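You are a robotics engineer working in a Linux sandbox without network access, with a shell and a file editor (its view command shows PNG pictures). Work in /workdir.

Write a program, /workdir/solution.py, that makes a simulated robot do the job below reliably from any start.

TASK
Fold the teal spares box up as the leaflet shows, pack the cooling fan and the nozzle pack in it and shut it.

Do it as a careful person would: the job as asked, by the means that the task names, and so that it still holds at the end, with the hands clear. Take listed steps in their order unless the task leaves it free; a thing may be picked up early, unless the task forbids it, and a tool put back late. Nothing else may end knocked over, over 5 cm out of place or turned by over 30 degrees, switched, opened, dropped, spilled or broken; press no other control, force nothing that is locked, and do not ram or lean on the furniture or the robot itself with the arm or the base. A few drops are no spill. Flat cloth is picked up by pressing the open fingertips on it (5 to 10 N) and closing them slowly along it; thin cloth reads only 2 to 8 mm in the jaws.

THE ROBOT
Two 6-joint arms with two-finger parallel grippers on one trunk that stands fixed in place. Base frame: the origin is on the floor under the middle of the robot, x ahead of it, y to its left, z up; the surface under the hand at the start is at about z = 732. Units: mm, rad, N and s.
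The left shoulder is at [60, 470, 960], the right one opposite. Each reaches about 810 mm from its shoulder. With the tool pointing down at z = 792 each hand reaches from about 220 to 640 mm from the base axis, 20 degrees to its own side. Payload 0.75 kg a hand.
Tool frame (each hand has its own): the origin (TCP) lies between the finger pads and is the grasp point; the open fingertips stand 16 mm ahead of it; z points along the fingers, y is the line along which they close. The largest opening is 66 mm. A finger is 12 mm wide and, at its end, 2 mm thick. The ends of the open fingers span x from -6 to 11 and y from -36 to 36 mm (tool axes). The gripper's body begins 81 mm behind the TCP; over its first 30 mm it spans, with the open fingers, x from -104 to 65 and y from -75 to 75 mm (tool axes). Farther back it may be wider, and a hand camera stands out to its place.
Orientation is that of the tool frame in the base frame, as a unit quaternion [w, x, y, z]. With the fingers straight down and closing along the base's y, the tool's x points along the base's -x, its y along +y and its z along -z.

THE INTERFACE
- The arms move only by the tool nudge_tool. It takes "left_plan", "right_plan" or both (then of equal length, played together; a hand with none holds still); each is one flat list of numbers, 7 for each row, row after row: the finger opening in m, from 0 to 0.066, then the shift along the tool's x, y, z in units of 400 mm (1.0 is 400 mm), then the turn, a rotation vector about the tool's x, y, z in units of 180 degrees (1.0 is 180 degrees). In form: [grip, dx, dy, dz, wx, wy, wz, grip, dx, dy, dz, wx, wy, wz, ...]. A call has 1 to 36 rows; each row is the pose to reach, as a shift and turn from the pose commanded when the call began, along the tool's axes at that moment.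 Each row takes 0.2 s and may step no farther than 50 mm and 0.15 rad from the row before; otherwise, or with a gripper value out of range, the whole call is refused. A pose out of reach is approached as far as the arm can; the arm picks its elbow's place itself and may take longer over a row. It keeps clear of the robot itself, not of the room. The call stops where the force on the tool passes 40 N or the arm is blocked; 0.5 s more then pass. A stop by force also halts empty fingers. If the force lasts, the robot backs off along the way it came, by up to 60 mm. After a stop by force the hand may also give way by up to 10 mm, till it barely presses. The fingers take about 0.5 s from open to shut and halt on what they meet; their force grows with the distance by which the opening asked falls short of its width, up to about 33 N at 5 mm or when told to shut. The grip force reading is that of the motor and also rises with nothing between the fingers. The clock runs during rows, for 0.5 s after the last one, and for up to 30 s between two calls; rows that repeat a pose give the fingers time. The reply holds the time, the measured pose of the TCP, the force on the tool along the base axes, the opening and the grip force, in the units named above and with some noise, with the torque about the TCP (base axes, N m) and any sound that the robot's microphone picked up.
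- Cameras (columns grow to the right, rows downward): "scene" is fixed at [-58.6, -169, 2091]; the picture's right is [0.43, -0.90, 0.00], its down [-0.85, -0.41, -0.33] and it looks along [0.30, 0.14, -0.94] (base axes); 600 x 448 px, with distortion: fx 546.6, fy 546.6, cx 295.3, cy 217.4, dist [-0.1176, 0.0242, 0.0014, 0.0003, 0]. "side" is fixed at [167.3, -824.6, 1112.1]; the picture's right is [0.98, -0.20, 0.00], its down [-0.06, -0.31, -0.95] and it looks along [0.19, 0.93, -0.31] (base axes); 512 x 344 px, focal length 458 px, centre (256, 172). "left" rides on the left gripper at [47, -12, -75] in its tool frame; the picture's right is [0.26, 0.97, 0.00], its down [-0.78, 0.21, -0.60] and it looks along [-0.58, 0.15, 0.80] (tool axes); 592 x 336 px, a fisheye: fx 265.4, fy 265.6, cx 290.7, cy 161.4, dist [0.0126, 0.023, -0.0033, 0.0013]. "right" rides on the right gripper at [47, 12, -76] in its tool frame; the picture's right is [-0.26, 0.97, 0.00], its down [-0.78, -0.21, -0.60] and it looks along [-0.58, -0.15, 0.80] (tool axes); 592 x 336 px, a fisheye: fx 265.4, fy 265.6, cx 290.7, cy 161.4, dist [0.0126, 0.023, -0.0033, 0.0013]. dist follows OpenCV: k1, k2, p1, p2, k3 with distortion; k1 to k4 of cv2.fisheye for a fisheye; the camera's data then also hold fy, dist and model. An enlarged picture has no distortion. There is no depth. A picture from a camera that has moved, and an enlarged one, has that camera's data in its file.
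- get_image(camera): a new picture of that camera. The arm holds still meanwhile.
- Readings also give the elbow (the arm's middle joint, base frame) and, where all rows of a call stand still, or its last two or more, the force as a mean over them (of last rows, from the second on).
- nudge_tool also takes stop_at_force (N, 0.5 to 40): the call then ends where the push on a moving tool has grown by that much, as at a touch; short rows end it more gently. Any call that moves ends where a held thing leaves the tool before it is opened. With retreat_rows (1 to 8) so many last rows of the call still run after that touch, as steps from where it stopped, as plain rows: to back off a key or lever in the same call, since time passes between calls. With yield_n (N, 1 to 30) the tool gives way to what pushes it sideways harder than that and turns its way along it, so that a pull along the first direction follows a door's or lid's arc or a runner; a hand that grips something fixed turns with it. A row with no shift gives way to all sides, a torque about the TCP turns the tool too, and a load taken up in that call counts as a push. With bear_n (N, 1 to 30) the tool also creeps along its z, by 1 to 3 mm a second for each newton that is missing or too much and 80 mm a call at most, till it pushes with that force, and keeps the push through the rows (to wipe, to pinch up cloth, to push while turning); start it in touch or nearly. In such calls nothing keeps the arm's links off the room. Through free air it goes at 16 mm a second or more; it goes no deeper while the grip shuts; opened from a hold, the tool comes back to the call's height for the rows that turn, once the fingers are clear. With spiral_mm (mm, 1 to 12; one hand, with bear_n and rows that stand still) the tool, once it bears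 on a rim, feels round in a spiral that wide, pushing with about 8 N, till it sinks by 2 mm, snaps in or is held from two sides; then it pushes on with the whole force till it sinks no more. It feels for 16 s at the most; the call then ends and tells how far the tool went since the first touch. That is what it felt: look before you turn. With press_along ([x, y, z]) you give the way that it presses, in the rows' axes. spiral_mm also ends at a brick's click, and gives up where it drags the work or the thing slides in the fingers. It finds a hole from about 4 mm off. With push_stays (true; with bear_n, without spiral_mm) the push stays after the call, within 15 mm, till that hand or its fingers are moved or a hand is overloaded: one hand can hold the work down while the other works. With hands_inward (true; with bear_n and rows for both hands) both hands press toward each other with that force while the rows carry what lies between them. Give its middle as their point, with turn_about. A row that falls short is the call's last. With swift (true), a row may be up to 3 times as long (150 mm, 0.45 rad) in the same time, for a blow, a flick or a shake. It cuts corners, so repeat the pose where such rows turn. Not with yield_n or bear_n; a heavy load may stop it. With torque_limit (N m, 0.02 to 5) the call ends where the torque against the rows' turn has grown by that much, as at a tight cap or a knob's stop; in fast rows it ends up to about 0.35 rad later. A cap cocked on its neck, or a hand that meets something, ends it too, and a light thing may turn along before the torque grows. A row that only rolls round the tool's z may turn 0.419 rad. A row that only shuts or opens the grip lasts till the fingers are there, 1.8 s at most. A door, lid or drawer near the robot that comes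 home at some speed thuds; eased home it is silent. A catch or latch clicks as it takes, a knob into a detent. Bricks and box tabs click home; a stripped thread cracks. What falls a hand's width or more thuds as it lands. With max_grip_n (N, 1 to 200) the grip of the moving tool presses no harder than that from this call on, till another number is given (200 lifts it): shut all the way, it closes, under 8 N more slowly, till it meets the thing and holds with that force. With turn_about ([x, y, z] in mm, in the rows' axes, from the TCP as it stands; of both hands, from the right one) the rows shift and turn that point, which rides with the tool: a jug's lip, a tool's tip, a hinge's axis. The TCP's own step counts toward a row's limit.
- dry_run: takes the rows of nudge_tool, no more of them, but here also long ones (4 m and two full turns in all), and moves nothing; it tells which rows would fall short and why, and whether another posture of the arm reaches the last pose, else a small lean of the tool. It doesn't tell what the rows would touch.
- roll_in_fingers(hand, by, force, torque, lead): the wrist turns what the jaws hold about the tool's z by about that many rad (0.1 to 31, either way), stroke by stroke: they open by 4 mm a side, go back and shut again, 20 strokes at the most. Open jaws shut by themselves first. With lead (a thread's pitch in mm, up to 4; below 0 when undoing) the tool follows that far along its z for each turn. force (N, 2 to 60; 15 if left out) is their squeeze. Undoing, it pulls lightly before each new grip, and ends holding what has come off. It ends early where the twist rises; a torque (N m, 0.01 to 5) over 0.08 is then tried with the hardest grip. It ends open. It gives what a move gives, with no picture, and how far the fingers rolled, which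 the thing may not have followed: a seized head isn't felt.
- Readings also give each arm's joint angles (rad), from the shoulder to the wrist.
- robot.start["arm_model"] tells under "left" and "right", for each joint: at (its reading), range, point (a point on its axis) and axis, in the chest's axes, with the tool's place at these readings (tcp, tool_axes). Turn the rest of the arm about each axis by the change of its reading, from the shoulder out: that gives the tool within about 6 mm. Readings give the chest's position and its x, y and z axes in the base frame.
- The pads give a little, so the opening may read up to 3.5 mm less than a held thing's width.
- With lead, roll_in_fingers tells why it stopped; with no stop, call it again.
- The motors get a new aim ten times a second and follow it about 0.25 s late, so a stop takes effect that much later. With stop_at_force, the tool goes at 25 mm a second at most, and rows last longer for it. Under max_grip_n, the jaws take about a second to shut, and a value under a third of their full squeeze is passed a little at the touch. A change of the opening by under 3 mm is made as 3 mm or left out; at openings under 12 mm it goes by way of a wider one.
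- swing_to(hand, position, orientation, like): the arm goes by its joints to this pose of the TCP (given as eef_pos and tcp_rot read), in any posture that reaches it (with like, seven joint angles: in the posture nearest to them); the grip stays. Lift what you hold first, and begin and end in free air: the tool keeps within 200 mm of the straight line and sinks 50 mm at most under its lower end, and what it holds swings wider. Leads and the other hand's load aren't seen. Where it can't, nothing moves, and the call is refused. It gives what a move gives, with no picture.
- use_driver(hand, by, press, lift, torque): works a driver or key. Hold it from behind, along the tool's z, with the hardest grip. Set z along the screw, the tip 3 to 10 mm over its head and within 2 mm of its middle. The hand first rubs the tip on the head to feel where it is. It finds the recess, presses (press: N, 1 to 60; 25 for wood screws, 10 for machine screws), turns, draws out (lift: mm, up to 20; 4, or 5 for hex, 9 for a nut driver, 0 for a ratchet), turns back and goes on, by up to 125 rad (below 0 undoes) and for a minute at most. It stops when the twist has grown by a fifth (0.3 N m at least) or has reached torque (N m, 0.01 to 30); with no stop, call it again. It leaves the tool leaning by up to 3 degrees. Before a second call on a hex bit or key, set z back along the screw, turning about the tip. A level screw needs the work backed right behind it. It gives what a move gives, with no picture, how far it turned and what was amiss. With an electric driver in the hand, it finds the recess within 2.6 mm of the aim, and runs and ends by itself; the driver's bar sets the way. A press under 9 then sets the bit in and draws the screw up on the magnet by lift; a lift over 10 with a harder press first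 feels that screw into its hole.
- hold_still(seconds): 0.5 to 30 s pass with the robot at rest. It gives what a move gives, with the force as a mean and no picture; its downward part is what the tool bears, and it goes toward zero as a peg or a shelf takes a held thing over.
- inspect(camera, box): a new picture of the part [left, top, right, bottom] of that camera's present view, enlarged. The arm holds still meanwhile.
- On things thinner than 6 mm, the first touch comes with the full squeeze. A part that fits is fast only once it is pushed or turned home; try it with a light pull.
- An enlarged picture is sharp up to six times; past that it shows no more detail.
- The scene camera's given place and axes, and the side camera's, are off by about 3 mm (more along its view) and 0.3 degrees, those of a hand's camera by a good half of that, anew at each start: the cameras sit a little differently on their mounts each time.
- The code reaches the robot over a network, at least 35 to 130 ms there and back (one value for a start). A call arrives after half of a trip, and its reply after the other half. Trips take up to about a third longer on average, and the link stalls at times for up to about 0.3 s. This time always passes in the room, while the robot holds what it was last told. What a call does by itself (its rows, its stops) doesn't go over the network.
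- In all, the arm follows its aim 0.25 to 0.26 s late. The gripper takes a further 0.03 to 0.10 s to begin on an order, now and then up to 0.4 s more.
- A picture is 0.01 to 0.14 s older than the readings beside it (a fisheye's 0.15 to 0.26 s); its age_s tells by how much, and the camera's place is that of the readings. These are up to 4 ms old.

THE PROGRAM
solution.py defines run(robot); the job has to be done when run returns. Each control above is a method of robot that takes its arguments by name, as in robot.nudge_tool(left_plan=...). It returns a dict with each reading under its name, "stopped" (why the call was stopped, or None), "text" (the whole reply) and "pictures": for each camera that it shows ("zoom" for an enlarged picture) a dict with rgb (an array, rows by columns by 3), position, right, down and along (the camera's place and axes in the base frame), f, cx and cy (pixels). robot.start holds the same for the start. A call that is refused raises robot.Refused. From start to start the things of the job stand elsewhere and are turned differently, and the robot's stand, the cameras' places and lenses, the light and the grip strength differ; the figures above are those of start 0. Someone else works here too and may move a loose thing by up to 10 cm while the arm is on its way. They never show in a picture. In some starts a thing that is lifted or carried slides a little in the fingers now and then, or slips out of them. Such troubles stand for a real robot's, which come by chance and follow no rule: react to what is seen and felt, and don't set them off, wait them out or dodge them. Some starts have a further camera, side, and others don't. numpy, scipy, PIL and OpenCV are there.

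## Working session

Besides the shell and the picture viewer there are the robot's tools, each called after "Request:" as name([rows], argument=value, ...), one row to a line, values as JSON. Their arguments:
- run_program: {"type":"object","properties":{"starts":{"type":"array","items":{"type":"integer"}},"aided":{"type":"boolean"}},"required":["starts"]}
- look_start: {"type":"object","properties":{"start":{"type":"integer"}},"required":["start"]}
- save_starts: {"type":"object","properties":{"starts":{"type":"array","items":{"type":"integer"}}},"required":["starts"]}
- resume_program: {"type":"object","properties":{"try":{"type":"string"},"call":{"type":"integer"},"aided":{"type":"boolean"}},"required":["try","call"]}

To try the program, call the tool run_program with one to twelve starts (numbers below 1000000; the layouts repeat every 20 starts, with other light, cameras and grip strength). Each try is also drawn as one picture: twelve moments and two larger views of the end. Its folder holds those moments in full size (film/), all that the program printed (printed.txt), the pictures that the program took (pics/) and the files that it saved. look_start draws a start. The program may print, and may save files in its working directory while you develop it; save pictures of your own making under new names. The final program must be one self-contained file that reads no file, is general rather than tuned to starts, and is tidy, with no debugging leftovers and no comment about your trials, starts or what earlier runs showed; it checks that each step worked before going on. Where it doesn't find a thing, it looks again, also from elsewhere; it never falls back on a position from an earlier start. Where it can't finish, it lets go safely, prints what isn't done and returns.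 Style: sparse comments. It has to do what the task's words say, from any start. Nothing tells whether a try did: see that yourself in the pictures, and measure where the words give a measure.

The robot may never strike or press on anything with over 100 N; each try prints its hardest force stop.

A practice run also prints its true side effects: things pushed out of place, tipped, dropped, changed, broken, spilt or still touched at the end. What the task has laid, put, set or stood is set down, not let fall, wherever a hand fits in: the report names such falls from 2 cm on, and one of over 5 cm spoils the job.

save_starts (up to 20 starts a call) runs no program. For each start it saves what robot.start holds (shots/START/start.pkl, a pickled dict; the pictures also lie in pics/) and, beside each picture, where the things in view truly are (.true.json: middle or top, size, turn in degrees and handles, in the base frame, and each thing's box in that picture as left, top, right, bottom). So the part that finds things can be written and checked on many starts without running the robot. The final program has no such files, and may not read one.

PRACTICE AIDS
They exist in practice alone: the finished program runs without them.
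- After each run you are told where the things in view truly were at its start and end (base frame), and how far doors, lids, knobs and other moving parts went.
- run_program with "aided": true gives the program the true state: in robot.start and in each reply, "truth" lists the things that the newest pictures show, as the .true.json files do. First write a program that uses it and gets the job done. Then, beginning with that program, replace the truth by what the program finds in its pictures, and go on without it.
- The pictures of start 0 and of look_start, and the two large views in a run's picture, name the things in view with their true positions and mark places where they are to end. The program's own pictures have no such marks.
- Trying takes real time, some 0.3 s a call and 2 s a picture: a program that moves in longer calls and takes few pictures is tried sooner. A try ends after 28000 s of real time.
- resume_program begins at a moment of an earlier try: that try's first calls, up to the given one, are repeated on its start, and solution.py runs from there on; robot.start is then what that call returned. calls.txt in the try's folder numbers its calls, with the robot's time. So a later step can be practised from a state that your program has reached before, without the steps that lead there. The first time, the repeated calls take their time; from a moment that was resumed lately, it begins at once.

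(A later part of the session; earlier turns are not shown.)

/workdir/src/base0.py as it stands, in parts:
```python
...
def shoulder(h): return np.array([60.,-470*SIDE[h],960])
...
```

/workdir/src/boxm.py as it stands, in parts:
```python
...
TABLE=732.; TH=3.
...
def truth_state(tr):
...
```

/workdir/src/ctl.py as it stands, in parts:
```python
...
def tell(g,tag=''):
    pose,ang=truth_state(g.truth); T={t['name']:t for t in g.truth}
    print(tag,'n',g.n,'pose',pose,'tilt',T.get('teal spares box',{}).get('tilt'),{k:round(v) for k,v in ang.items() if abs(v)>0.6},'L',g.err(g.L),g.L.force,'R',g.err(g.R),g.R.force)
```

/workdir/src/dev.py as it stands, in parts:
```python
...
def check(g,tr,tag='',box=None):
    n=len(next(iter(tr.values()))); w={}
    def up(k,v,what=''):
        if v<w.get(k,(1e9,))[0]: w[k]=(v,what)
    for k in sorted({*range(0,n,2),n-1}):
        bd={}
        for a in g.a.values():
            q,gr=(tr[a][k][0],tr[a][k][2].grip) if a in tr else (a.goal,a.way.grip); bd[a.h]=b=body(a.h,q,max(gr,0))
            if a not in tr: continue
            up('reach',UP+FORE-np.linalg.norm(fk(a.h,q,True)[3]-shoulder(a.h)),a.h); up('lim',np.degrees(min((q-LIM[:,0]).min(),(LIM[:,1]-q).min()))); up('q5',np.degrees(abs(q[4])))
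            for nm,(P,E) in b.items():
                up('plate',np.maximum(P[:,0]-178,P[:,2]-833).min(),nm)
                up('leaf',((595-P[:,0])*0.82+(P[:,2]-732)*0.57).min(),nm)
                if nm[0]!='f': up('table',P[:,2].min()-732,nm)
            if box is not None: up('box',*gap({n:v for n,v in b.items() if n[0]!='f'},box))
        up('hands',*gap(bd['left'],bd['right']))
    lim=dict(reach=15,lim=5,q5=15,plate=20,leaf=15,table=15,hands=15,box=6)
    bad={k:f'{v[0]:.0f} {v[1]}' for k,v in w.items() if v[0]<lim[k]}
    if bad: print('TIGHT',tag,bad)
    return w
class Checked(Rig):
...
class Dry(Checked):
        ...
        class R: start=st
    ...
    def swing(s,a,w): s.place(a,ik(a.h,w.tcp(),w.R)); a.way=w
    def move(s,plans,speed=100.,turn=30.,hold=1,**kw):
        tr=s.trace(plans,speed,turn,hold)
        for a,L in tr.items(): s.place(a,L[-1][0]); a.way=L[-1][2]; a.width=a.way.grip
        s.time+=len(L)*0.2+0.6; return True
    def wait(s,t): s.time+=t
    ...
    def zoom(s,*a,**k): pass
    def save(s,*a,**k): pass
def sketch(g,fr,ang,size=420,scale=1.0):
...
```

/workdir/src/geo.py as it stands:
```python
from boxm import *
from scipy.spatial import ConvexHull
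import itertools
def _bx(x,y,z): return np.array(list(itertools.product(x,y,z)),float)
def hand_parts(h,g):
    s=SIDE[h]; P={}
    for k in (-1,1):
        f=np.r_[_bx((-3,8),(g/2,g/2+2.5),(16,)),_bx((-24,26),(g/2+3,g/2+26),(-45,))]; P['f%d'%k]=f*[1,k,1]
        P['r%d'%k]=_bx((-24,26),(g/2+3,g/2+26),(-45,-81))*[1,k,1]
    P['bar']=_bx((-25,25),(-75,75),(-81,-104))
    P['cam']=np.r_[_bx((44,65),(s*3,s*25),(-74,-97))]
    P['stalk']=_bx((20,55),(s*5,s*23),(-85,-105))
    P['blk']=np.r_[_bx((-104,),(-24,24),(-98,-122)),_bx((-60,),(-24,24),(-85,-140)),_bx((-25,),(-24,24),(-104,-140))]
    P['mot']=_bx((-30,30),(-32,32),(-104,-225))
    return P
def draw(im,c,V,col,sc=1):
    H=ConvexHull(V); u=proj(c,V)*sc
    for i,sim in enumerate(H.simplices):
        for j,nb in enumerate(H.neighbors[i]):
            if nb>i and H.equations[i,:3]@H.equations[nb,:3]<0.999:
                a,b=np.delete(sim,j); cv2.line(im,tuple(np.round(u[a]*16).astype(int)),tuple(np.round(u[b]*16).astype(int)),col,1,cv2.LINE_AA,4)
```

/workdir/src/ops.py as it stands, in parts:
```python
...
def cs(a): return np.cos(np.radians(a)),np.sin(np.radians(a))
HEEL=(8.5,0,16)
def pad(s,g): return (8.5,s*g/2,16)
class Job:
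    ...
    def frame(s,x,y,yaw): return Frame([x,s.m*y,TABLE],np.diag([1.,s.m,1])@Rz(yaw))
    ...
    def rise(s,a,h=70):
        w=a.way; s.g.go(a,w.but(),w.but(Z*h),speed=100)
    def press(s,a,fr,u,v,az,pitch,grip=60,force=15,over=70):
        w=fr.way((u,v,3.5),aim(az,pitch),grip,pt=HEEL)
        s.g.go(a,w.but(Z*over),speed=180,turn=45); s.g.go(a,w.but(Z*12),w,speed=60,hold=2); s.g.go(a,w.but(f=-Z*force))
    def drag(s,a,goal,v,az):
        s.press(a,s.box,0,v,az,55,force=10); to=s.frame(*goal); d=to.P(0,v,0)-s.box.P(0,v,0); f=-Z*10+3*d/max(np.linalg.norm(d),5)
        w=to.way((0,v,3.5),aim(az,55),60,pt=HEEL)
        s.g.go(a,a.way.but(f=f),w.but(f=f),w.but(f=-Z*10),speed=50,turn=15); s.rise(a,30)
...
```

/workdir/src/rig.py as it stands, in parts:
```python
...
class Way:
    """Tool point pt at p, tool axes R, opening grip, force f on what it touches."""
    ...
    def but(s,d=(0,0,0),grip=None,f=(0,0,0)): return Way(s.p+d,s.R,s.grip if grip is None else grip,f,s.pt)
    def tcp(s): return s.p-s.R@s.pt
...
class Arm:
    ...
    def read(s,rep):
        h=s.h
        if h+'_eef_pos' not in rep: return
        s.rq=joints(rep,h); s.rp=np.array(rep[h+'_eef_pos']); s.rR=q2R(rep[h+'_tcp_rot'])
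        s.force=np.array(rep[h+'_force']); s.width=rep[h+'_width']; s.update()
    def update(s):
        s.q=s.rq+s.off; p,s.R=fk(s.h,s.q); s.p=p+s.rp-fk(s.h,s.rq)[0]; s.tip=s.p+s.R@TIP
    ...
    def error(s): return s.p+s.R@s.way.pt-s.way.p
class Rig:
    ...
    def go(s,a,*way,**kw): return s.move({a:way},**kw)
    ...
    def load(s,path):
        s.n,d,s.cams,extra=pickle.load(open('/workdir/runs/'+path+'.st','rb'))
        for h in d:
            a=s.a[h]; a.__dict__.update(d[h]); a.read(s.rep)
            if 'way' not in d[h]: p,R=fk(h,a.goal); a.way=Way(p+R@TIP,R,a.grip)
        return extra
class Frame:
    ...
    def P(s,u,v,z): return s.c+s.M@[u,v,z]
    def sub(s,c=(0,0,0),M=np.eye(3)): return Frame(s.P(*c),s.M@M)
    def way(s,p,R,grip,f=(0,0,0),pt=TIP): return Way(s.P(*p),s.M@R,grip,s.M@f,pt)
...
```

```bash
cd /workdir; python3 - <<'E'
import re
s=open('src/ops.py').read()
s=s[:s.index("    def drag(s")]+'''    def drag(s,goal,vF,vB):
        g=s.g; to=s.frame(*goal); spec={s.F:(vF,125),s.B:(vB,-100)}
        at=lambda fr,a:fr.way((0,spec[a][0],3.5),aim(spec[a][1],55),20,pt=HEEL)
        a0={a:at(s.box,a) for a in spec}; a1={a:at(to,a) for a in spec}
        g.move({a:[w.but(Z*60)] for a,w in a0.items()},speed=180,turn=45); g.move({a:[w.but(Z*12),w,w,w.but(f=-Z*7)] for a,w in a0.items()},speed=60)
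        f={a:-Z*7+3*(a1[a].p-a0[a].p)/max(np.linalg.norm(a1[a].p-a0[a].p),5) for a in spec}
        g.move({a:[Way(*(lambda w:(w.p,w.R,w.grip,f[a],w.pt))(at(s.frame(*(s.pose+(np.array(goal)-s.pose)*k)),a))) for k in np.linspace(0,1,5)] for a in spec},speed=60,turn=20,hold=2); s.look('dragged')
        g.move({a:[a.way.but(f=-Z*5),a.way.but(),a.way.but(Z*40)] for a in spec})
    def fold_side(s,name,top=141):
        g=s.g; near=name=='rside'; hold,work=(s.B,s.F) if near else (s.F,s.B); K=Rz(180*near); fr=lambda:s.box.sub(M=K)
        tool=lambda ramp:Ry(ramp)@aim(-90,70 if near else 62); pt=pad(-1,66); v=10
        s.press(hold,fr(),20,-20,100,52); s.look('hold')
        for k in range(3):
            f=fr(); a0=s.ang.get(name,0)
            if a0>4: break
            w=f.way((-146,v,1.5),tool(-8),66,pt=pt)
            g.go(work,w.but(Z*(70 if k==0 else 15)),speed=180,turn=45); g.go(work,w,w.but(f=-2*Z),speed=60)
            def lift(a,n=9):
                c,sn=cs(a); return f.way((-86.5-53*c,v,1.5+53*sn),tool(-8+a/2),66,n*np.array([c,0,-sn])+(min(a/10,2)-(a==0))*np.array([sn,0,c]),pt)
            g.go(work,lift(0),speed=20); g.go(work,*[lift(a) for a in np.linspace(0,32,7)],speed=50,hold=0); s.look('lift')
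            g.go(work,f.way((-148,v,30),tool(-8),66,pt=pt),speed=80); s.look('rest')
        f=fr()
        def arc(a,n=3,r=44):
            c,sn=cs(a); E=np.array([-86.5-53*c-1.5*sn,v+np.interp(a,(40,120),(0,25)),1.5+53*sn-1.5*c]); d=np.array([0.34,0,-0.94]) if a<70 else np.array([c,0,-sn])
            return f.way(E+d*min(53-r,3+a/4),tool(-18),66,n*min(a/60,1)*np.array([sn,0,c])+np.interp(a,(20,50),(5,0))*np.array([c,0,-sn]),pt)
        w=f.way((-146,v,1.5),tool(-18),66,pt=pt); g.go(work,w.but(Z*20),w,w.but(f=-1*Z),speed=60); g.go(work,arc(6),speed=25); s.look('tuck')
        g.go(work,*[arc(a) for a in np.linspace(6,top,14)],speed=45); s.look('top'); g.wait(8); s.look('held')
        g.go(work,*[arc(a,0) for a in np.linspace(top,68,6)],speed=70); s.rise(work,50); s.rise(hold); s.look('rest')
    def fold_ears(s,back,gaps):
        g=s.g; work,hold=(s.B,s.F) if back else (s.F,s.B); sv=-1 if back else 1
        s.press(hold,s.box.sub(M=Rz(180*back)),0,38,-90-15*back,50,grip=50,force=12,over=80)
        for su,gap in zip((1,-1),gaps):
            s.look(); f=s.box.sub(M=np.diag([su,sv,1.])).sub((-86.5,-68.3,0)); R=aim(90,70 if back or su<0 else 62)
            A=lambda u,v,z=34,grip=66:f.way((u,v,z),R,grip,pt=(2.5,-grip/2,16))
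            g.go(work,A(-30,-38,90),speed=180,turn=45); g.go(work,A(-30,-38),A(0,-42),A(26,-36),A(42,-12),A(42,16),A(33,32),speed=70); s.look('swept')
            g.go(work,A(gap-1.5,32,grip=gap),speed=50,hold=3); s.look('pinched'); print(work.width); g.wait(7); s.look('held')
            g.go(work,A(36,32),A(42,10),A(42,-6,60),A(42,-10,90),speed=80); s.look('rest')
        s.rise(hold,80)
'''
open('src/ops.py','w').write(s)
s=open('src/dev.py').read()
s=s.replace("up('lim',np.degrees(min((q-LIM[:,0]).min(),(LIM[:,1]-q).min())))","mm=np.minimum(q-LIM[:,0],LIM[:,1]-q); up('lim',np.degrees(mm.min()),f'j{mm.argmin()}')")
open('src/dev.py','w').write(s)
E
cat > /tmp/d.py <<'E'
import sys; sys.path.insert(0,'/workdir/src')
from dev import *; from ops import *
class DJ(Job):
    def look(s,tag=''):
        s.box=s.frame(*s.pose)
        if tag=='rest': s.ang[s.cur]=7
        if tag in s.snap: ims.append(sketch(g,s.box,s.draw))
g=Dry(); j=DJ(g); j.snap=(); j.pose=np.array([383,12,166.]); j.look(); ims=[]
g.swing(j.F,j.box.way((0,-100,120),aim(120,55),66)); g.swing(j.B,j.box.way((0,100,120),aim(-90,55),66))
j.drag((405,20,160),-80,160); j.pose=np.array([405,20,160.]); j.look()
j.cur='lside'; j.fold_side('lside')
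g.move({j.B:[j.box.way((0,100,120),aim(-90,55),66)],j.F:[j.box.way((0,-100,120),aim(90,55),66)]})
j.cur='rside'; j.fold_side('rside')
j.snap=('pinched',); j.draw=dict(lside=90,rside=90); g.boxstate=lambda:(j.box,j.draw)
j.fold_ears(False,(20,15)); j.snap=(); j.fold_ears(True,(10,5))
Image.fromarray(np.vstack(ims)).save('/workdir/v/a.png'); print(g.time)
E
python3 /tmp/d.py
```

```text
TIGHT drag:26 {'q5': '13 '}
TIGHT drag:26 {'q5': '13 '}
TIGHT drag:28 {'q5': '12 '}
TIGHT drag:29 {'q5': '8 '}
TIGHT fold_side:38 {'q5': '12 '}
TIGHT fold_side:47 {'lim': '5 j1'}
TIGHT fold_side:47 {'q5': '10 '}
TIGHT fold_side:47 {'q5': '11 '}
TIGHT fold_side:48 {'q5': '13 '}
TIGHT press:21 {'q5': '13 '}
TIGHT press:21 {'q5': '13 '}Traceback (most recent call last):
  File "/tmp/d.py", line 15, in <module>
    j.fold_ears(False,(20,15)); j.snap=(); j.fold_ears(True,(10,5))
    ~~~~~~~~~~~^^^^^^^^^^^^^^^
  File "/workdir/src/ops.py", line 56, in fold_ears
    g.go(work,A(-30,-38,90),speed=180,turn=45); g.go(work,A(-30,-38),A(0,-42),A(26,-36),A(42,-12),A(42,16),A(33,32),speed=70); s.look('swept')
    ~~~~^^^^^^^^^^^^^^^^^^^^^^^^^^^^^^^^^^^^^^
  File "/workdir/src/rig.py", line 88, in go
    def go(s,a,*way,**kw): return s.move({a:way},**kw)
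                                  ~~~~~~^^^^^^^^^^^^^^
  File "/workdir/src/dev.py", line 70, in move
    tr=s.trace(plans,speed,turn,hold)
  File "/workdir/src/dev.py", line 59, in trace
    tr=super().trace(*a); f=[x for x in traceback.extract_stack() if 'ops' in x.filename or 'solution' in x.filename or 'tmp' in x.filename][-1]
  File "/workdir/src/rig.py", line 60, in trace
    if q is None or not okq(q-a.off,0.02): raise Unreachable(f'{a.h} hand cannot reach {w.p.round()} {q}')
                                           ^^^^^^^^^^^^^^^^^^^^^^^^^^^^^^^^^^^^^^^^^^^^^^^^^^^^^^^^^^^^^^^
rig.Unreachable: left hand cannot reach [551.  80. 822.] None
```

```bash
cd /workdir; cat > src/ops.py <<'E'
from rig import *
from itertools import product
def cs(a): return np.cos(np.radians(a)),np.sin(np.radians(a))
HEEL=(8.5,0,16)
BULK=np.array([(x,y,z) for x,y,z in product((-25,25),(-75,75),(-81,-104))]+[(65,y,-85) for y in (-25,25)]+[(-108,y,-110) for y in (-24,24)]+[(x,y,-45) for x in (-25,25) for y in (-59,59)])
def pad(s,g): return (8.5,s*g/2,16)
def ease(arm,ways):
    """How far a path stays from the arm's limits, its straight wrist and the robot's own plate; about degrees."""
    m=20.
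    for w in ways:
        p=w.tcp(); slack=UP+FORE-np.linalg.norm(p-w.R[:,2]*HAND-shoulder(arm.h))
        if slack<1: return (slack-12)/2-10
        q=ik(arm.h,p,w.R); b=BULK@w.R.T+p
        m=min(m,(slack-12)/2,np.degrees(q[4])-14,np.degrees(min((q-LIM[:,0]).min(),(LIM[:,1]-q).min()))-4,(np.maximum(b[:,0]-178,b[:,2]-833).min()-18)/2)
    return m
class Job:
    def __init__(s,g,mirror=False):
        s.g=g; s.m=-1 if mirror else 1; s.F,s.B=(g.a['right'],g.a['left']) if mirror else (g.a['left'],g.a['right']); s.ang={}; s.chosen=[]
    def frame(s,x,y,yaw): return Frame([x,s.m*y,TABLE],np.diag([1.,s.m,1])@Rz(yaw))
    def look(s,tag=''):
        pose,ang=truth_state(s.g.truth)
        if s.m<0: ang={(k.translate(str.maketrans('lr','rl'))[0]+k[1:] if k[1:] in ('side','bear','fear','wing') else k):v for k,v in ang.items()}
        s.pose=np.array([pose[0],s.m*pose[1],pose[2]%360 if s.m>0 else (180-pose[2])%360]); s.box=s.frame(*s.pose); s.ang.update(ang)
        if tag: s.tell(tag)
    def tell(s,tag):
        T={t['name']:t for t in s.g.truth}; L=s.box.M.T; last=getattr(s,'told',{}); s.told=dict(s.ang); i=lambda v:np.round(v).astype(int)
        print(tag,s.g.n,s.pose,T.get('teal spares box',{}).get('tilt') or '',{k:round(v) for k,v in s.ang.items() if abs(v-last.get(k,0))>1},'F',i(L@s.F.error()),i(L@s.F.force),'B',i(L@s.B.error()),i(L@s.B.force))
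    def choose(s,arm,path,*ranges):
        """The parameters, each range with its favourite first, at which the arm plays the path with most ease."""
        score=lambda o:min(ease(arm,path(*o)),5)-0.04*sum(abs(x-r[0]) for x,r in zip(o,ranges))
        o=max(product(*ranges),key=score); s.chosen.append((arm.h[0],o,round(float(ease(arm,path(*o))),1))); return o
    def rise(s,a,h=70):
        w=a.way; s.g.go(a,w.but(),w.but(Z*h),speed=100)
    def press(s,a,fr,u,v,azs,pitches,grip=60,force=15,over=70):
        at=lambda az,pitch:fr.way((u,v,3.5),aim(az,pitch),grip,pt=HEEL); w=at(*s.choose(a,lambda *o:[at(*o),at(*o).but(Z*over)],azs,pitches))
        s.g.go(a,w.but(Z*over),speed=180,turn=45); s.g.go(a,w.but(Z*12),w,w,w.but(f=-Z*force),speed=60)
    def drag(s,goal,vF,vB):
        g=s.g; spec={s.F:(vF,(125,110,140,95)),s.B:(vB,(-100,-85,-115,-70))}; frs=[s.frame(*(s.pose+(np.array(goal)-s.pose)*k)) for k in np.linspace(0,1,5)]; P={}
        for a,(v,azs) in spec.items():
            path=lambda az,pitch:[fr.way((0,v,3.5),aim(az,pitch),20,pt=HEEL) for fr in frs]; P[a]=path(*s.choose(a,path,azs,(60,50,42,70,80)))
        g.move({a:[p[0].but(Z*60)] for a,p in P.items()},speed=180,turn=45); g.move({a:[p[0].but(Z*12),p[0],p[0],p[0].but(f=-Z*7)] for a,p in P.items()},speed=60)
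        f={a:-Z*7+3*(p[-1].p-p[0].p)/max(np.linalg.norm(p[-1].p-p[0].p),5) for a,p in P.items()}
        g.move({a:[w.but(f=f[a]) for w in p] for a,p in P.items()},speed=60,turn=20,hold=2); s.look('dragged')
        g.move({a:[a.way.but(f=-Z*5),a.way.but(),a.way.but(Z*40)] for a in spec})
    def fold_side(s,name,top=141):
        g=s.g; near=name=='rside'; hold,work=(s.B,s.F) if near else (s.F,s.B); K=Rz(180*near); pt=pad(-1,66); v=10; f=s.box.sub(M=K)
        tool=lambda ramp:Ry(ramp)@aim(-90,pitch)
        def lift(a,n=9):
            c,sn=cs(a); return f.way((-86.5-53*c,v,1.5+53*sn),tool(-8+a/2),66,n*np.array([c,0,-sn])+(min(a/10,2)-(a==0))*np.array([sn,0,c]),pt)
        def arc(a,n=3,r=44):
            c,sn=cs(a); E=np.array([-86.5-53*c-1.5*sn,v+np.interp(a,(40,120),(0,25)),1.5+53*sn-1.5*c]); d=np.array([0.34,0,-0.94]) if a<70 else np.array([c,0,-sn])
            return f.way(E+d*min(53-r,3+a/4),tool(-15),66,n*min(a/60,1)*np.array([sn,0,c])+np.interp(a,(20,50),(5,0))*np.array([c,0,-sn]),pt)
        def path(p):
            nonlocal pitch; pitch=p; return [lift(0).but(Z*50-7*f.M[:,0]),arc(0).but(-7*f.M[:,0]),arc(60),arc(top),arc(70).but(Z*50)]
        pitch,=s.choose(work,path,(62,55,70,48,78))
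        s.press(hold,f,20,-20,(100,90,110,120),(52,47,58)); s.look('hold')
        for k in range(3):
            f=s.box.sub(M=K)
            if s.ang.get(name,0)>4: break
            w=f.way((-146,v,1.5),tool(-8),66,pt=pt)
            g.go(work,w.but(Z*(50 if k==0 else 15)),speed=180,turn=45); g.go(work,w,w.but(f=-2*Z),speed=60)
            g.go(work,lift(0),speed=20); g.go(work,*[lift(a) for a in np.linspace(0,32,7)],speed=50,hold=0); s.look('lift')
            g.go(work,f.way((-148,v,30),tool(-8),66,pt=pt),speed=80); s.look('rest')
        f=s.box.sub(M=K)
        w=f.way((-146,v,1.5),tool(-15),66,pt=pt); g.go(work,w.but(Z*20),w,w.but(f=-1*Z),speed=60); g.go(work,arc(6),speed=25); s.look('tuck')
        g.go(work,*[arc(a) for a in np.linspace(6,top,14)],speed=45); s.look('top'); g.wait(8); s.look('held')
        g.go(work,*[arc(a,0) for a in np.linspace(top,68,6)],speed=70); s.rise(work,50); s.rise(hold); s.look('rest')
    def fold_ears(s,back,gaps):
        g=s.g; work,hold=(s.B,s.F) if back else (s.F,s.B); sv=-1 if back else 1
        s.press(hold,s.box.sub(M=Rz(180*back)),0,38,(-90,-75,-105,-60),(50,45,56),grip=50,force=12,over=80)
        for su,gap in zip((1,-1),gaps):
            s.look(); f=s.box.sub(M=np.diag([su,sv,1.])).sub((-86.5,-68.3,0))
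            def path(pitch,lean):
                A=lambda u,v,z=34,grip=66:f.way((u,v,z),Ry(lean)@aim(90,pitch),grip,pt=(2.5,-grip/2,16)); e=32*np.tan(np.radians(lean))*0
                return [A(-28,-38,85),A(-28,-38),A(0,-42),A(26,-36),A(42,-12),A(42,16),A(33,32),A(gap-1.5,32,grip=gap),A(36,32),A(42,10),A(42,-6,60),A(42,-10,85)]
            p=path(*s.choose(work,path,(65,58,72,50,80),(0,5,10)))
            g.go(work,p[0],speed=180,turn=45); g.go(work,*p[1:7],speed=70); s.look('swept')
            g.go(work,p[7],speed=50,hold=3); s.look('pinched'); g.wait(7); s.look('held %.1f'%work.width)
            g.go(work,*p[8:],speed=80); s.look('rest')
        s.rise(hold,80)
E
cat > src/dry.py <<'E'
from dev import *; from ops import *
class DJ(Job):
    snap=(); ims=[]; draw={}; cur='x'
    def look(s,tag=''):
        s.box=s.frame(*s.pose)
        if tag=='rest': s.ang[s.cur]=7
        if tag in s.snap: s.ims.append(sketch(s.g,s.box,s.draw))
class Null(Dry):
    def move(s,plans,**k):
        for a,w in plans.items(): a.way=w[-1]
        return True
E
cat > /tmp/d.py <<'E'
import sys; sys.path.insert(0,'/workdir/src')
from dry import *
g=Null(); res=[]
for x,y,yaw in product((385,400,415),(0,25,50,75),(155,163,171,180)):
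    j=DJ(g); j.pose=np.array([x,y,yaw],float); j.look()
    j.cur='lside'; j.fold_side('lside'); j.cur='rside'; j.fold_side('rside'); j.fold_ears(False,(15,15)); j.fold_ears(True,(15,15))
    res.append((min(c[2] for c in j.chosen),x,y,yaw,j.chosen))
res.sort(key=lambda r:-r[0])
for r in res[:8]: print(r[:4],[c[2] for c in r[4]])
print(res[0][4])
E
time python3 /tmp/d.py
```

```text
(-0.6, 415, 0, 171) [-0.6, 15.8, 6.3, 16.3, 10.5, 5.0, 9.2, 16.6, 14.9, 2.2]
(-4.2, 415, 25, 163) [3.5, 20.0, 7.9, 14.3, 5.2, -2.0, 19.4, 15.6, 15.7, -4.2]
(-4.2, 415, 50, 163) [-0.0, 20.0, 9.5, 13.4, 6.7, 2.9, 19.6, 17.6, 12.2, -4.2]
(-4.7, 415, 75, 163) [-4.7, 20.0, 7.3, 10.2, 8.8, 6.4, 19.9, 19.4, 8.0, -4.2]
(-5.0, 415, 25, 171) [-5.0, 16.0, 2.0, 13.7, 10.0, 8.6, 9.2, 18.7, 11.5, 2.2]
(-5.3, 400, 0, 171) [2.6, 14.2, 1.0, 17.9, 9.3, 8.7, 5.2, 18.2, 17.2, -5.3]
(-5.3, 400, 25, 171) [-1.0, 14.6, -0.9, 15.4, 8.6, 7.6, 5.2, 20.0, 14.0, -5.3]
(-5.8, 400, 50, 171) [-5.8, 15.2, -0.9, 12.6, 8.3, 6.0, 5.2, 20.0, 10.2, -5.3]
[('r', (48,), -0.6), ('l', (100, 52), 15.8), ('l', (48,), 6.3), ('r', (100, 52), 16.3), ('r', (-90, 50), 10.5), ('l', (65, 10), 5.0), ('l', (65, 0), 9.2), ('l', (-90, 50), 16.6), ('r', (65, 0), 14.9), ('r', (80, 10), 2.2)]
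real	0m4.397s
user	0m4.514s
sys	0m0.056s
```

```bash
cd /workdir; python3 - <<'E'
s=open('src/ops.py').read()
s=s.replace("return [A(-28,-38,85),A(-28,-38),A(0,-42),A(26,-36),A(42,-12),","return [A(-22,-36,85,0),A(-22,-36,34,0),A(0,-42,34,14),A(26,-36,34,50),A(42,-12),")
s=s.replace("; e=32*np.tan(np.radians(lean))*0","")
open('src/ops.py','w').write(s)
E
sed -i 's/product((385,400,415),(0,25,50,75),(155,163,171,180))/product((395,405,415,425),(0,20,40,60),(152,158,164,170))/' /tmp/d.py; python3 /tmp/d.py
```

```text
(6.1, 405, 20, 158) [7.5, 19.6, 10.9, 8.4, 10.0, 6.6, 20.0, 14.2, 14.1, 6.1]
(5.6, 415, 0, 164) [5.6, 18.5, 5.7, 14.9, 7.3, 7.2, 20.0, 13.8, 18.3, 5.6]
(5.3, 415, 40, 158) [5.7, 20.0, 5.3, 10.1, 10.7, 7.0, 20.0, 14.7, 16.1, 6.0]
(5.2, 395, 0, 164) [7.2, 19.9, 5.2, 12.7, 5.6, 7.0, 20.0, 16.2, 17.0, 5.2]
(5.2, 405, 0, 164) [5.3, 19.5, 5.2, 13.8, 6.4, 9.3, 20.0, 15.0, 18.3, 6.0]
(5.1, 405, 20, 164) [5.1, 20.0, 6.4, 13.9, 5.5, 8.2, 20.0, 16.8, 17.3, 6.0]
(4.9, 405, 40, 158) [5.0, 20.0, 12.0, 8.8, 9.7, 4.9, 20.0, 16.0, 15.2, 6.1]
(4.9, 405, 60, 158) [4.9, 20.0, 5.2, 9.6, 9.7, 7.6, 20.0, 17.5, 14.7, 6.1]
[('r', (55,), 7.5), ('l', (100, 52), 19.6), ('l', (55,), 10.9), ('r', (100, 52), 8.4), ('r', (-75, 50), 10.0), ('l', (65, 10), 6.6), ('l', (65, 0), 20.0), ('l', (-90, 50), 14.2), ('r', (65, 0), 14.1), ('r', (80, 10), 6.1)]
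```

```bash
cd /workdir; cat > /tmp/d.py <<'E'
import sys; sys.path.insert(0,'/workdir/src')
from dry import *
g=Dry(); j=DJ(g); j.pose=np.array([383,12,166.]); j.look()
g.swing(j.F,j.box.way((0,-100,120),aim(120,55),66)); g.swing(j.B,j.box.way((0,100,120),aim(-90,55),66))
j.drag((405,30,159),-80,160); j.pose=np.array([405,30,159.]); j.look()
j.cur='lside'; j.fold_side('lside')
g.move({j.B:[j.box.way((0,100,120),aim(-90,55),66)],j.F:[j.box.way((0,-100,120),aim(90,55),66)]})
j.cur='rside'; j.fold_side('rside')
j.snap=('pinched',); j.draw=dict(lside=90,rside=90); g.boxstate=lambda:(j.box,j.draw)
j.fold_ears(False,(20,15)); j.snap=(); 
g.move({j.B:[j.box.way((0,100,120),aim(-90,55),66)],j.F:[j.box.way((0,-100,120),aim(90,55),66)]})
j.fold_ears(True,(10,5))
Image.fromarray(np.vstack(j.ims)).save('/workdir/v/a.png'); print(g.time)
E
python3 /tmp/d.py
```

```text
TIGHT fold_ears:77 {'hands': '15 blk-blk'}
TIGHT fold_ears:78 {'hands': '13 blk-blk'}
TIGHT fold_ears:79 {'hands': '14 blk-blk'}
TIGHT fold_ears:77 {'hands': '11 blk-blk'}
TIGHT fold_ears:78 {'hands': '12 blk-blk'}
TIGHT fold_ears:79 {'hands': '11 blk-blk'}
151.0
```

```bash
cd /workdir; sed -i 's/M=Rz(180\*back)),0,38,/M=Rz(180*back)),0,46,/' src/ops.py; cat > solution.py <<'E'
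import sys; sys.path.insert(0,'/workdir/src')
from dev import *; from ops import *
def run(robot):
    g=Checked(robot); g.load('006_start12/cal'); j=Job(g)
    g.zoom('scene',[380,10,732],110); j.look('start')
    home=lambda:g.move({j.B:[j.box.way((0,100,120),aim(-90,55),66)],j.F:[j.box.way((0,-100,120),aim(100,55),66)]},speed=180)
    home(); j.drag((405,30,159),-80,160); j.look('drag'); home()
    j.fold_side('lside'); home(); j.fold_side('rside'); home(); g.save('sides')
    j.fold_ears(False,(20,15)); home(); g.zoom('side',j.box.P(0,0,30),160,'z1'); g.zoom('scene',j.box.c,110)
    j.fold_ears(True,(10,5)); home(); g.zoom('side',j.box.P(0,0,30),160,'z2'); g.zoom('scene',j.box.c,110)
    g.save('ears'); print(j.chosen)
E
```

```text
(no output)
```

Request:
resume_program(try="006_start12", call=28, aided=true)

```text
start 12: the program ran to its end; ended at 214 s after 74 calls; force stops 0; side effects: none; picture: runs/016_start12/film.png
truly, at the start (base frame, mm): teal spares box middle [383.0, 12.0, 733.0], turned 166.0 degrees; cooling fan middle [305.0, 317.0, 742.0], turned -106.0 degrees; teal spares box inside top [382.0, 11.0, 735.0], turned 166.0 degrees; nozzle pack middle [529.0, -314.0, 741.0], turned -128.0 degrees; teal spares box right front ear middle [297.0, 135.0, 733.0], turned to -0.0 degrees (shut 90.0, open 0.0); teal spares box front wall middle [407.0, 108.0, 733.0], turned to -0.0 degrees (shut 90.0, open 0.0); teal spares box wall top middle [414.0, 137.0, 733.0], turned to -0.0 degrees (shut 90.0, open 0.0); teal spares box back wall middle [358.0, -83.0, 733.0], turned to -0.0 degrees (shut 90.0, open 0.0); teal spares box inner wall middle [421.0, 165.0, 733.0], turned to -0.0 degrees (shut 90.0, open 0.0);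 teal spares box lid middle [336.0, -173.0, 733.0], turned to -0.0 degrees (shut 90.0, open 0.0); teal spares box right side middle [273.0, 40.0, 733.0], turned to -0.0 degrees (shut 90.0, open 0.0); teal spares box right back ear middle [249.0, -54.0, 733.0], turned to 0.0 degrees (shut 90.0, open 0.0); teal spares box right lid wing middle [236.0, -151.0, 733.0], turned to 0.0 degrees (shut 90.0, open 0.0); teal spares box left back ear middle [468.0, -110.0, 733.0], turned to 0.0 degrees (shut 90.0, open 0.0); teal spares box left lid wing middle [434.0, -201.0, 733.0], turned to 0.0 degrees (shut 90.0, open 0.0); teal spares box lid flap middle [314.0, -259.0, 733.0], turned to 0.0 degrees (shut 90.0, open 0.0)
truly, at the end (base frame, mm): teal spares box middle [417.0, 28.0, 733.0], turned 160.0 degrees; cooling fan middle [305.0, 317.0, 742.0], turned -106.0 degrees; teal spares box inside top [416.0, 26.0, 735.0], turned 160.0 degrees; nozzle pack middle [529.0, -314.0, 741.0], turned -128.0 degrees; teal spares box front wall middle [450.0, 120.0, 734.0], turned to 0.8 degrees (shut 90.0, open 0.0); teal spares box wall top middle [460.0, 148.0, 734.0], turned to 0.4 degrees (shut 90.0, open 0.0); teal spares box back wall middle [383.0, -65.0, 733.0], turned to -0.0 degrees (shut 90.0, open 0.0); teal spares box right front ear middle [364.0, 150.0, 760.0], turned to -1.2 degrees (shut 90.0, open 0.0); teal spares box right back ear middle [299.0, -34.0, 760.0], turned to 0.7 degrees (shut 90.0, open 0.0); teal spares box inner wall middle [470.0, 176.0, 736.0], turned to 1.2 degrees (shut 90.0, open 0.0); teal spares box left front ear middle [535.0, 89.0, 760.0], turned to 0.4 degrees (shut 90.0, open 0.0); teal spares box left back ear middle [469.0, -95.0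, 760.0], turned to -1.2 degrees (shut 90.0, open 0.0); teal spares box lid middle [352.0, -152.0, 733.0], turned to 0.0 degrees (shut 90.0, open 0.0); teal spares box right side middle [332.0, 58.0, 760.0], turned to 82.3 degrees (shut 90.0, open 0.0); teal spares box left side middle [502.0, -3.0, 760.0], turned to 81.1 degrees (shut 90.0, open 0.0); teal spares box right lid wing middle [255.0, -120.0, 734.0], turned to 0.2 degrees (shut 90.0, open 0.0)
truly, parts that move: teal spares box right front ear turns from 90 (shut) to 0 (open) degrees: -0 at the start, -10.4 to 0.3 on the way, -1.2 at the end; teal spares box front wall turns from 90 (shut) to 0 (open) degrees: -0 at the start, -0 to 1 on the way, 0.8 at the end; teal spares box wall top turns from 90 (shut) to 0 (open) degrees: -0 at the start, -0 to 1 on the way, 0.4 at the end; teal spares box back wall turns from 90 (shut) to 0 (open) degrees: -0 at the start, -0 to 0.3 on the way, -0 at the end; teal spares box inner wall turns from 90 (shut) to 0 (open) degrees: -0 at the start, -0 to 1.3 on the way, 1.2 at the end; teal spares box lid turns from 90 (shut) to 0 (open) degrees: -0 at the start, -0.3 to -0 on the way, 0 at the end; teal spares box right side turns from 90 (shut) to 0 (open) degrees: -0 at the start, -0 to 139.7 on the way, 82.3 at the end; teal spares box right back ear turns from 90 (shut) to 0 (open) degrees: 0 at the start, -10.3 to 0.7 on the way, 0.7 at the end
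 158.2]  {'rside': 8} F [ 0  0 -1] [-4  2 -2] B [-6  6  0] [-4 -1 17]
tuck 64 [407.1  21.9 158.2]  {'rside': 7} F [-2 -1 -1] [13 -4  8] B [-6  6  0] [-4 -3 14]
top 65 [407.1  21.8 158.1]  {'rbear': -5, 'rfear': -5, 'rside': 138} F [1 0 0] [ 8 -2  6] B [-6  6  0] [-5 -2 16]
held 66 [407.1  21.7 158. ]  {'rbear': -10, 'rfear': -10, 'rside': 140} F [ 0  0 -1] [8 0 5] B [-6  6  0] [-5 -2 15]
rest 69 [405.8  24.2 158.1]  {'rbear': 0, 'rfear': 0, 'rside': 82} F [-1  1  1] [ 0  0 -2] B [ 0  0 -4] [ 0  0 -3]
SAVED sides 70
swept 74 [404.   25.9 159.6]  {'lbear': -14, 'inner': 1, 'lfear': 0, 'lside': 123} F [ -8 -12   5] [ 4 -6  4] B [2 2 0] [ 1 -1 18]
pinched 75 [404.   25.9 159.6]  {'lbear': -9, 'lside': 120} F [-2 -3 -1] [-10   3  -2] B [2 2 0] [ 2  0 17]
held 20.1 76 [404.   25.8 159.6]  {'lbear': -8} F [-1 -2  1] [-7  1 -3] B [2 3 0] [ 2 -1 15]
rest 77 [399.8  28.8 162.7]  {'lside': 81} F [ 1  0 -1] [ 0  0 -3] B [4 2 0] [ 1 -3 14]
swept 79 [410.5  21.8 159. ]  {'rside': 122} F [ 2 -1  0] [-1  0 -1] B [-5  4  0] [-2 -1 14]
pinched 80 [410.5  21.8 159. ]  {'rside': 103} F [ 0  1 -1] [ 5 -1  2] B [-6  4  0] [-2  0 16]
held 15.0 81 [410.5  21.9 158.9]  {'rside': 104} F [-1  1 -2] [ 3 -1  2] B [-6  4  0] [-2  0 16]
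rest 82 [410.7  21.8 158.8]  {'rside': 82} F [0 1 0] [ 0  0 -3] B [-5  4  0] [-3 -2 14]
swept 90 [410.4  25.4 158.3]  {'lbear': -2, 'lfear': -1, 'lside': 134} F [ 2 -5 -3] [ 3  0 16] B [-4  0  3] [1 6 2]
pinched 91 [410.4  25.5 158.3]  {'lside': 111} F [ 2 -5 -3] [ 2  0 16] B [-1  1  0] [-4 -7 -2]
held 8.8 92 [410.4  25.4 158.3]  {} F [ 2 -5 -3] [ 2  0 14] B [-1  1  2] [-2 -3 -2]
rest 93 [409.9  25.5 157.9]  {'lside': 81} F [ 2 -5 -3] [ 1  1 15] B [ 0  2 -2] [-2 -6 -3]
TIGHT fold_ears:77 {'hands': '14 blk-blk'}
swept 95 [417.1  29.7 160. ]  {'rfear': -1, 'rside': 132} F [ -1 -11  -3] [-1 -2 15] B [2 1 1] [2 7 3]
TIGHT fold_ears:78 {'hands': '14 blk-blk'}
pinched 96 [417.1  29.7 160. ]  {'rside': 104} F [ -1 -11  -3] [-1 -3 16] B [1 1 1] [1 5 3]
held 5.1 97 [417.   29.7 159.9]  {} F [ -1 -11  -3] [-1 -2 15] B [ 1 -1  1] [1 4 2]
TIGHT fold_ears:79 {'hands': '12 blk-blk'}
rest 98 [417.1  29.3 160.2]  {'rbear': 1, 'rside': 82} F [ -1 -11  -3] [-1 -1 14] B [ 0  1 -1] [-1 -5 -2]
SAVED ears 102
[('l', (125, 70), 14.0), ('r', (-100, 80), 16.5), ('r', (48,), 6.7), ('l', (100, 52), 20.0), ('l', (55,), 9.9), ('r', (100, 52), 9.0), ('r', (-75, 50), 10.0), ('l', (65, 10), 7.1), ('l', (65, 0), 20.0), ('l', (-90, 50), 14.3), ('r', (65, 0), 15.5), ('r', (72, 10), 6.0)]
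```

```bash
cd /workdir; python3 - <<'E'
s=open('src/ops.py').read()
s=s[:s.index("            def path(pitch,lean):")]+'''            def path(pitch,lean):
                O=lambda u,v,z=8,grip=66:f.way((u,v,z),Ry(-7)@aim(90,pitch),grip,pt=(7,grip/2,16))
                I=lambda u,v,z,grip:f.way((u,v,z),Ry(lean)@aim(90,pitch),grip,pt=(2.5,-grip/2,16))
                return [O(-22,-42,75),O(-22,-42,25),O(-8,-43),O(4,-44),O(22,-40),O(36,-28,9,45),O(42,-10,10,14),I(46,-6,18,14),I(46,-4,24,64),I(42,18,28,58),I(32,32,32,44),I(gap-1.5,32,32,gap),I(36,32,32,60),I(42,10,34,66),I(42,-6,55,66),I(42,-10,80,66)]
            p=path(*s.choose(work,path,(62,56,68,50,75,82),(0,5,10)))
            g.go(work,p[0],speed=180,turn=45); g.go(work,*p[1:4],speed=70); s.look('a'); g.go(work,p[4],speed=70); s.look('b'); g.go(work,*p[5:7],speed=70); s.look('c'); g.go(work,*p[7:9],speed=70); s.look('d'); g.go(work,*p[9:11],speed=70); s.look('swept')
            g.go(work,p[11],speed=50,hold=3); s.look('pinched'); g.wait(7); s.look('held %.1f'%work.width)
            g.go(work,*p[12:],speed=80); s.look('rest')
        s.rise(hold,80)
'''
open('src/ops.py','w').write(s)
E
python3 /tmp/d.py; cat > solution.py <<'E'
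import sys; sys.path.insert(0,'/workdir/src')
from dev import *; from ops import *
def run(robot):
    g=Checked(robot); g.load('016_start12/sides'); j=Job(g)
    g.zoom('scene',[400,30,732],110); j.look('start')
    home=lambda:g.move({j.B:[j.box.way((0,100,120),aim(-90,55),66)],j.F:[j.box.way((0,-100,120),aim(100,55),66)]},speed=180)
    j.fold_ears(False,(20,15)); home(); g.zoom('side',j.box.P(0,0,30),160,'z1'); g.zoom('scene',j.box.c,110)
    j.fold_ears(True,(10,5)); home(); g.zoom('side',j.box.P(0,0,30),160,'z2'); g.zoom('scene',j.box.c,110)
    g.save('ears')
E
```

```text
167.0
```

Request:
resume_program(try="016_start12", call=70, aided=true)

```text
start 12: the program ran to its end; ended at 230 s after 49 calls; force stops 0; side effects: none; picture: runs/017_start12/film.png
truly, at the start (base frame, mm): teal spares box middle [383.0, 12.0, 733.0], turned 166.0 degrees; cooling fan middle [305.0, 317.0, 742.0], turned -106.0 degrees; teal spares box inside top [382.0, 11.0, 735.0], turned 166.0 degrees; nozzle pack middle [529.0, -314.0, 741.0], turned -128.0 degrees; teal spares box right front ear middle [297.0, 135.0, 733.0], turned to -0.0 degrees (shut 90.0, open 0.0); teal spares box front wall middle [407.0, 108.0, 733.0], turned to -0.0 degrees (shut 90.0, open 0.0); teal spares box wall top middle [414.0, 137.0, 733.0], turned to -0.0 degrees (shut 90.0, open 0.0); teal spares box back wall middle [358.0, -83.0, 733.0], turned to -0.0 degrees (shut 90.0, open 0.0); teal spares box inner wall middle [421.0, 165.0, 733.0], turned to -0.0 degrees (shut 90.0, open 0.0); teal spares box lid middle [336.0, -173.0, 733.0], turned to -0.0 degrees (shut 90.0, open 0.0); teal spares box right side middle [273.0, 40.0, 733.0], turned to -0.0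 degrees (shut 90.0, open 0.0); teal spares box right back ear middle [249.0, -54.0, 733.0], turned to 0.0 degrees (shut 90.0, open 0.0); teal spares box right lid wing middle [236.0, -151.0, 733.0], turned to 0.0 degrees (shut 90.0, open 0.0); teal spares box left back ear middle [468.0, -110.0, 733.0], turned to 0.0 degrees (shut 90.0, open 0.0); teal spares box left lid wing middle [434.0, -201.0, 733.0], turned to 0.0 degrees (shut 90.0, open 0.0); teal spares box lid flap middle [314.0, -259.0, 733.0], turned to 0.0 degrees (shut 90.0, open 0.0)
truly, at the end (base frame, mm): teal spares box middle [411.0, 23.0, 733.0], turned 155.0 degrees; cooling fan middle [305.0, 317.0, 742.0], turned -106.0 degrees; teal spares box inside top [410.0, 21.0, 735.0], turned 155.0 degrees; nozzle pack middle [529.0, -314.0, 741.0], turned -128.0 degrees; teal spares box left back ear middle [437.0, -89.0, 763.0], turned to 42.2 degrees (shut 90.0, open 0.0); teal spares box right back ear middle [316.0, -4.0, 771.0], turned to 97.0 degrees (shut 90.0, open 0.0); teal spares box left front ear middle [513.0, 74.0, 763.0], turned to 41.6 degrees (shut 90.0, open 0.0); teal spares box right front ear middle [374.0, 139.0, 766.0], turned to 41.6 degrees (shut 90.0, open 0.0); teal spares box back wall middle [369.0, -66.0, 733.0], turned to 0.0 degrees (shut 90.0, open 0.0); teal spares box front wall middle [452.0, 112.0, 734.0], turned to 0.0 degrees (shut 90.0, open 0.0); teal spares box wall top middle [465.0, 139.0, 734.0], turned to 1.0 degrees (shut 90.0, open 0.0); teal spares box inner wall middle [477.0, 166.0, 734.0], turned to 0.3 degrees (shut 90.0, open 0.0); teal spares box lid middle [330.0, -150.0, 734.0], turned to 0.0 degrees (shut 90.0, open 0.0); teal spares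 box left side middle [492.0, -15.0, 760.0], turned to 81.6 degrees (shut 90.0, open 0.0); teal spares box right side middle [320.0, 65.0, 757.0], turned to 60.6 degrees (shut 90.0, open 0.0); teal spares box right lid wing middle [236.0, -110.0, 734.0], turned to 0.1 degrees (shut 90.0, open 0.0)
truly, parts that move: teal spares box right front ear turns from 90 (shut) to 0 (open) degrees: -0 at the start, -10.4 to 86.4 on the way, 41.6 at the end; teal spares box front wall turns from 90 (shut) to 0 (open) degrees: -0 at the start, -1 to 0.3 on the way, 0 at the end; teal spares box wall top turns from 90 (shut) to 0 (open) degrees: -0 at the start, -0 to 1 on the way, 1 at the end; teal spares box back wall turns from 90 (shut) to 0 (open) degrees: -0 at the start, -0 to 1.1 on the way, 0 at the end; teal spares box inner wall turns from 90 (shut) to 0 (open) degrees: -0 at the start, -0 to 0.3 on the way, 0.3 at the end; teal spares box lid turns from 90 (shut) to 0 (open) degrees: -0 at the start, -0.3 to -0 on the way, 0 at the end; teal spares box right side turns from 90 (shut) to 0 (open) degrees: -0 at the start, -0 to 139.7 on the way, 60.6 at the end; teal spares box right back ear turns from 90 (shut) to 0 (open) degrees: 0 at the start, -10.3 to 164.1 on the way, 97 at the end
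2  20.3 155. ]  {} F [-3 -5  1] [ 1 -2  1] B [-2  4  0] [ 0  0 16]
rest 82 [409.2  20.3 154.9]  {'lside': 82} F [-1 -1 -1] [-9  1 -1] B [-2  4  0] [ 0  0 14]
a 84 [409.2  20.3 154.9]  {'rfear': 8} F [ 2  2 -1] [5 0 2] B [-2  4  0] [-1 -1 15]
b 85 [409.1  20.2 154.9]  {'rside': 83, 'rfear': 38} F [ 1  0 -1] [ 6 -1  1] B [-2  4  0] [ 1 -1 16]
c 86 [409.2  20.1 154.9]  {'rfear': 86} F [-3 -3  0] [-8  0 -3] B [-2  4  0] [ 0  0 16]
d 87 [408.9  20.3 155.1]  {'rside': 73, 'rfear': 43} F [ 0 -1 -1] [-6  1 -2] B [-2  4  0] [ 0  0 16]
swept 88 [408.9  20.4 155.1]  {'rside': 80} F [ 0  1 -1] [ 0 -1 -2] B [-2  4  0] [ 1 -2 15]
pinched 89 [409.5  20.1 154.9]  {'rside': 88} F [ 0  0 -2] [-3  2 -3] B [-3  4  0] [ 0  0 15]
held 14.6 90 [409.5  20.1 154.9]  {} F [0 1 0] [-2  1 -3] B [-2  4  0] [ 0 -1 15]
rest 91 [409.4  20.1 154.9]  {'rside': 82} F [-1 -1 -1] [-1  0 -2] B [-2  4  0] [ 0  0 15]
a 99 [409.8  20.9 154.9]  {'lbear': 8} F [ 2 -1 -3] [-4  2 15] B [-1  2 -1] [-3 -4 -4]
b 100 [409.7  21.  154.8]  {'lbear': 34} F [ 2 -1 -3] [-4  2 16] B [-3  0  0] [-4 -5 -2]
c 101 [409.8  21.  154.9]  {'lside': 80, 'lbear': 86} F [ 2 -1 -3] [-4  1 16] B [ 3  2 -2] [5 6 3]
d 102 [410.4  21.  155.3]  {'lside': 65, 'lbear': 42} F [ 2 -2 -3] [-3  2 16] B [ 1  2 -1] [2 4 0]
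swept 103 [411.7  21.7 156.1]  {'lside': 80} F [ 2 -3 -3] [-4  1 16] B [-1  2  0] [2 6 2]
pinched 104 [410.9  21.7 155.7]  {'lside': 91, 'lfear': 42} F [ 2 -3 -3] [-2  0 15] B [0 2 0] [2 5 2]
held 10.5 105 [410.9  21.7 155.7]  {'lside': 89} F [ 2 -3 -3] [-2  1 15] B [-1  1  0] [1 3 1]
rest 106 [410.9  21.8 155.7]  {'lside': 82} F [ 2 -3 -3] [-1  0 15] B [ 0  1 -1] [-2 -5 -2]
a 108 [410.8  21.7 155.7]  {'rbear': 9} F [ 2 -3 -3] [-1  1 14] B [2 1 0] [ 1 -2  2]
b 109 [410.9  21.7 155.7]  {'rside': 85, 'rbear': 36} F [ 2 -3 -3] [-2  1 15] B [ 2  1 -1] [1 5 1]
c 110 [411.1  21.9 155.8]  {'rside': 87, 'rbear': 112, 'rfear': 42} F [ 2 -3 -3] [-1  1 15] B [-1  2  0] [-1  7  3]
TIGHT fold_ears:78 {'hands': '15 blk-blk'}
d 111 [411.   22.  155.8]  {'rside': 51, 'rbear': 101} F [ 2 -3 -3] [-1  0 16] B [-3  5 -6] [-2 -1 -4]
swept 112 [410.5  23.  155. ]  {'rside': 52, 'rbear': 164} F [ 3 -4 -3] [ 0 -1 15] B [-2  2  1] [0 7 2]
pinched 113 [410.6  23.  155. ]  {'rside': 61, 'rbear': 160} F [ 3 -4 -3] [ 1  0 14] B [-3  4 -5] [0 1 1]
held 4.1 114 [410.6  23.  155. ]  {'rbear': 161} F [ 3 -4 -3] [ 0  0 14] B [-2  4 -6] [0 1 0]
rest 115 [410.4  23.  155. ]  {'rbear': 97} F [ 3 -4 -3] [ 0 -1 13] B [ 0  0 -1] [-1 -6 -2]
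SAVED ears 119
```

```bash
cd /workdir; cat $(ls -d runs/* | tail -1)/printed.txt | cut -c1-200 | head -12
```

```text
start 71 [405.7  24.2 158.1]  {'rside': 82, 'lside': 81} F [ 0  1 -2] [ 5 -1  0] B [1 2 0] [-3 -5 -1]
TIGHT fold_ears:78 {'lim': '5 j1'}
a 75 [405.9  24.5 158.1]  {'lfear': 10} F [ 1  0 -2] [-9  1 -3] B [0 2 0] [ 0 -3 14]
b 76 [406.   24.4 158.1]  {'lfear': 36} F [-1 -2 -1] [-8  1 -3] B [0 2 0] [ 0 -3 13]
c 77 [406.   24.3 157.9]  {'lside': 78, 'lfear': 91} F [ 2 -1 -1] [ 7 -3  1] B [0 3 0] [ 0 -3 15]
d 78 [406.8  23.5 157.5]  {'lside': 66, 'lfear': 45} F [-2 -2 -1] [7 0 1] B [-1  3  0] [ 0 -3 13]
swept 79 [409.4  20.7 155.1] 1 {'lside': 74} F [ -6 -23  -3] [  9 -10   0] B [-3  3  0] [ 0  6 20]
pinched 80 [409.4  20.3 154.9]  {'lside': 94, 'front': -1} F [-3 -7  2] [ 4 -3  2] B [-2  3  0] [ 0  0 16]
held 20.4 81 [409.2  20.3 155. ]  {} F [-3 -5  1] [ 1 -2  1] B [-2  4  0] [ 0  0 16]
rest 82 [409.2  20.3 154.9]  {'lside': 82} F [-1 -1 -1] [-9  1 -1] B [-2  4  0] [ 0  0 14]
a 84 [409.2  20.3 154.9]  {'rfear': 8} F [ 2  2 -1] [5 0 2] B [-2  4  0] [-1 -1 15]
b 85 [409.1  20.2 154.9]  {'rside': 83, 'rfear': 38} F [ 1  0 -1] [ 6 -1  1] B [-2  4  0] [ 1 -1 16]
```

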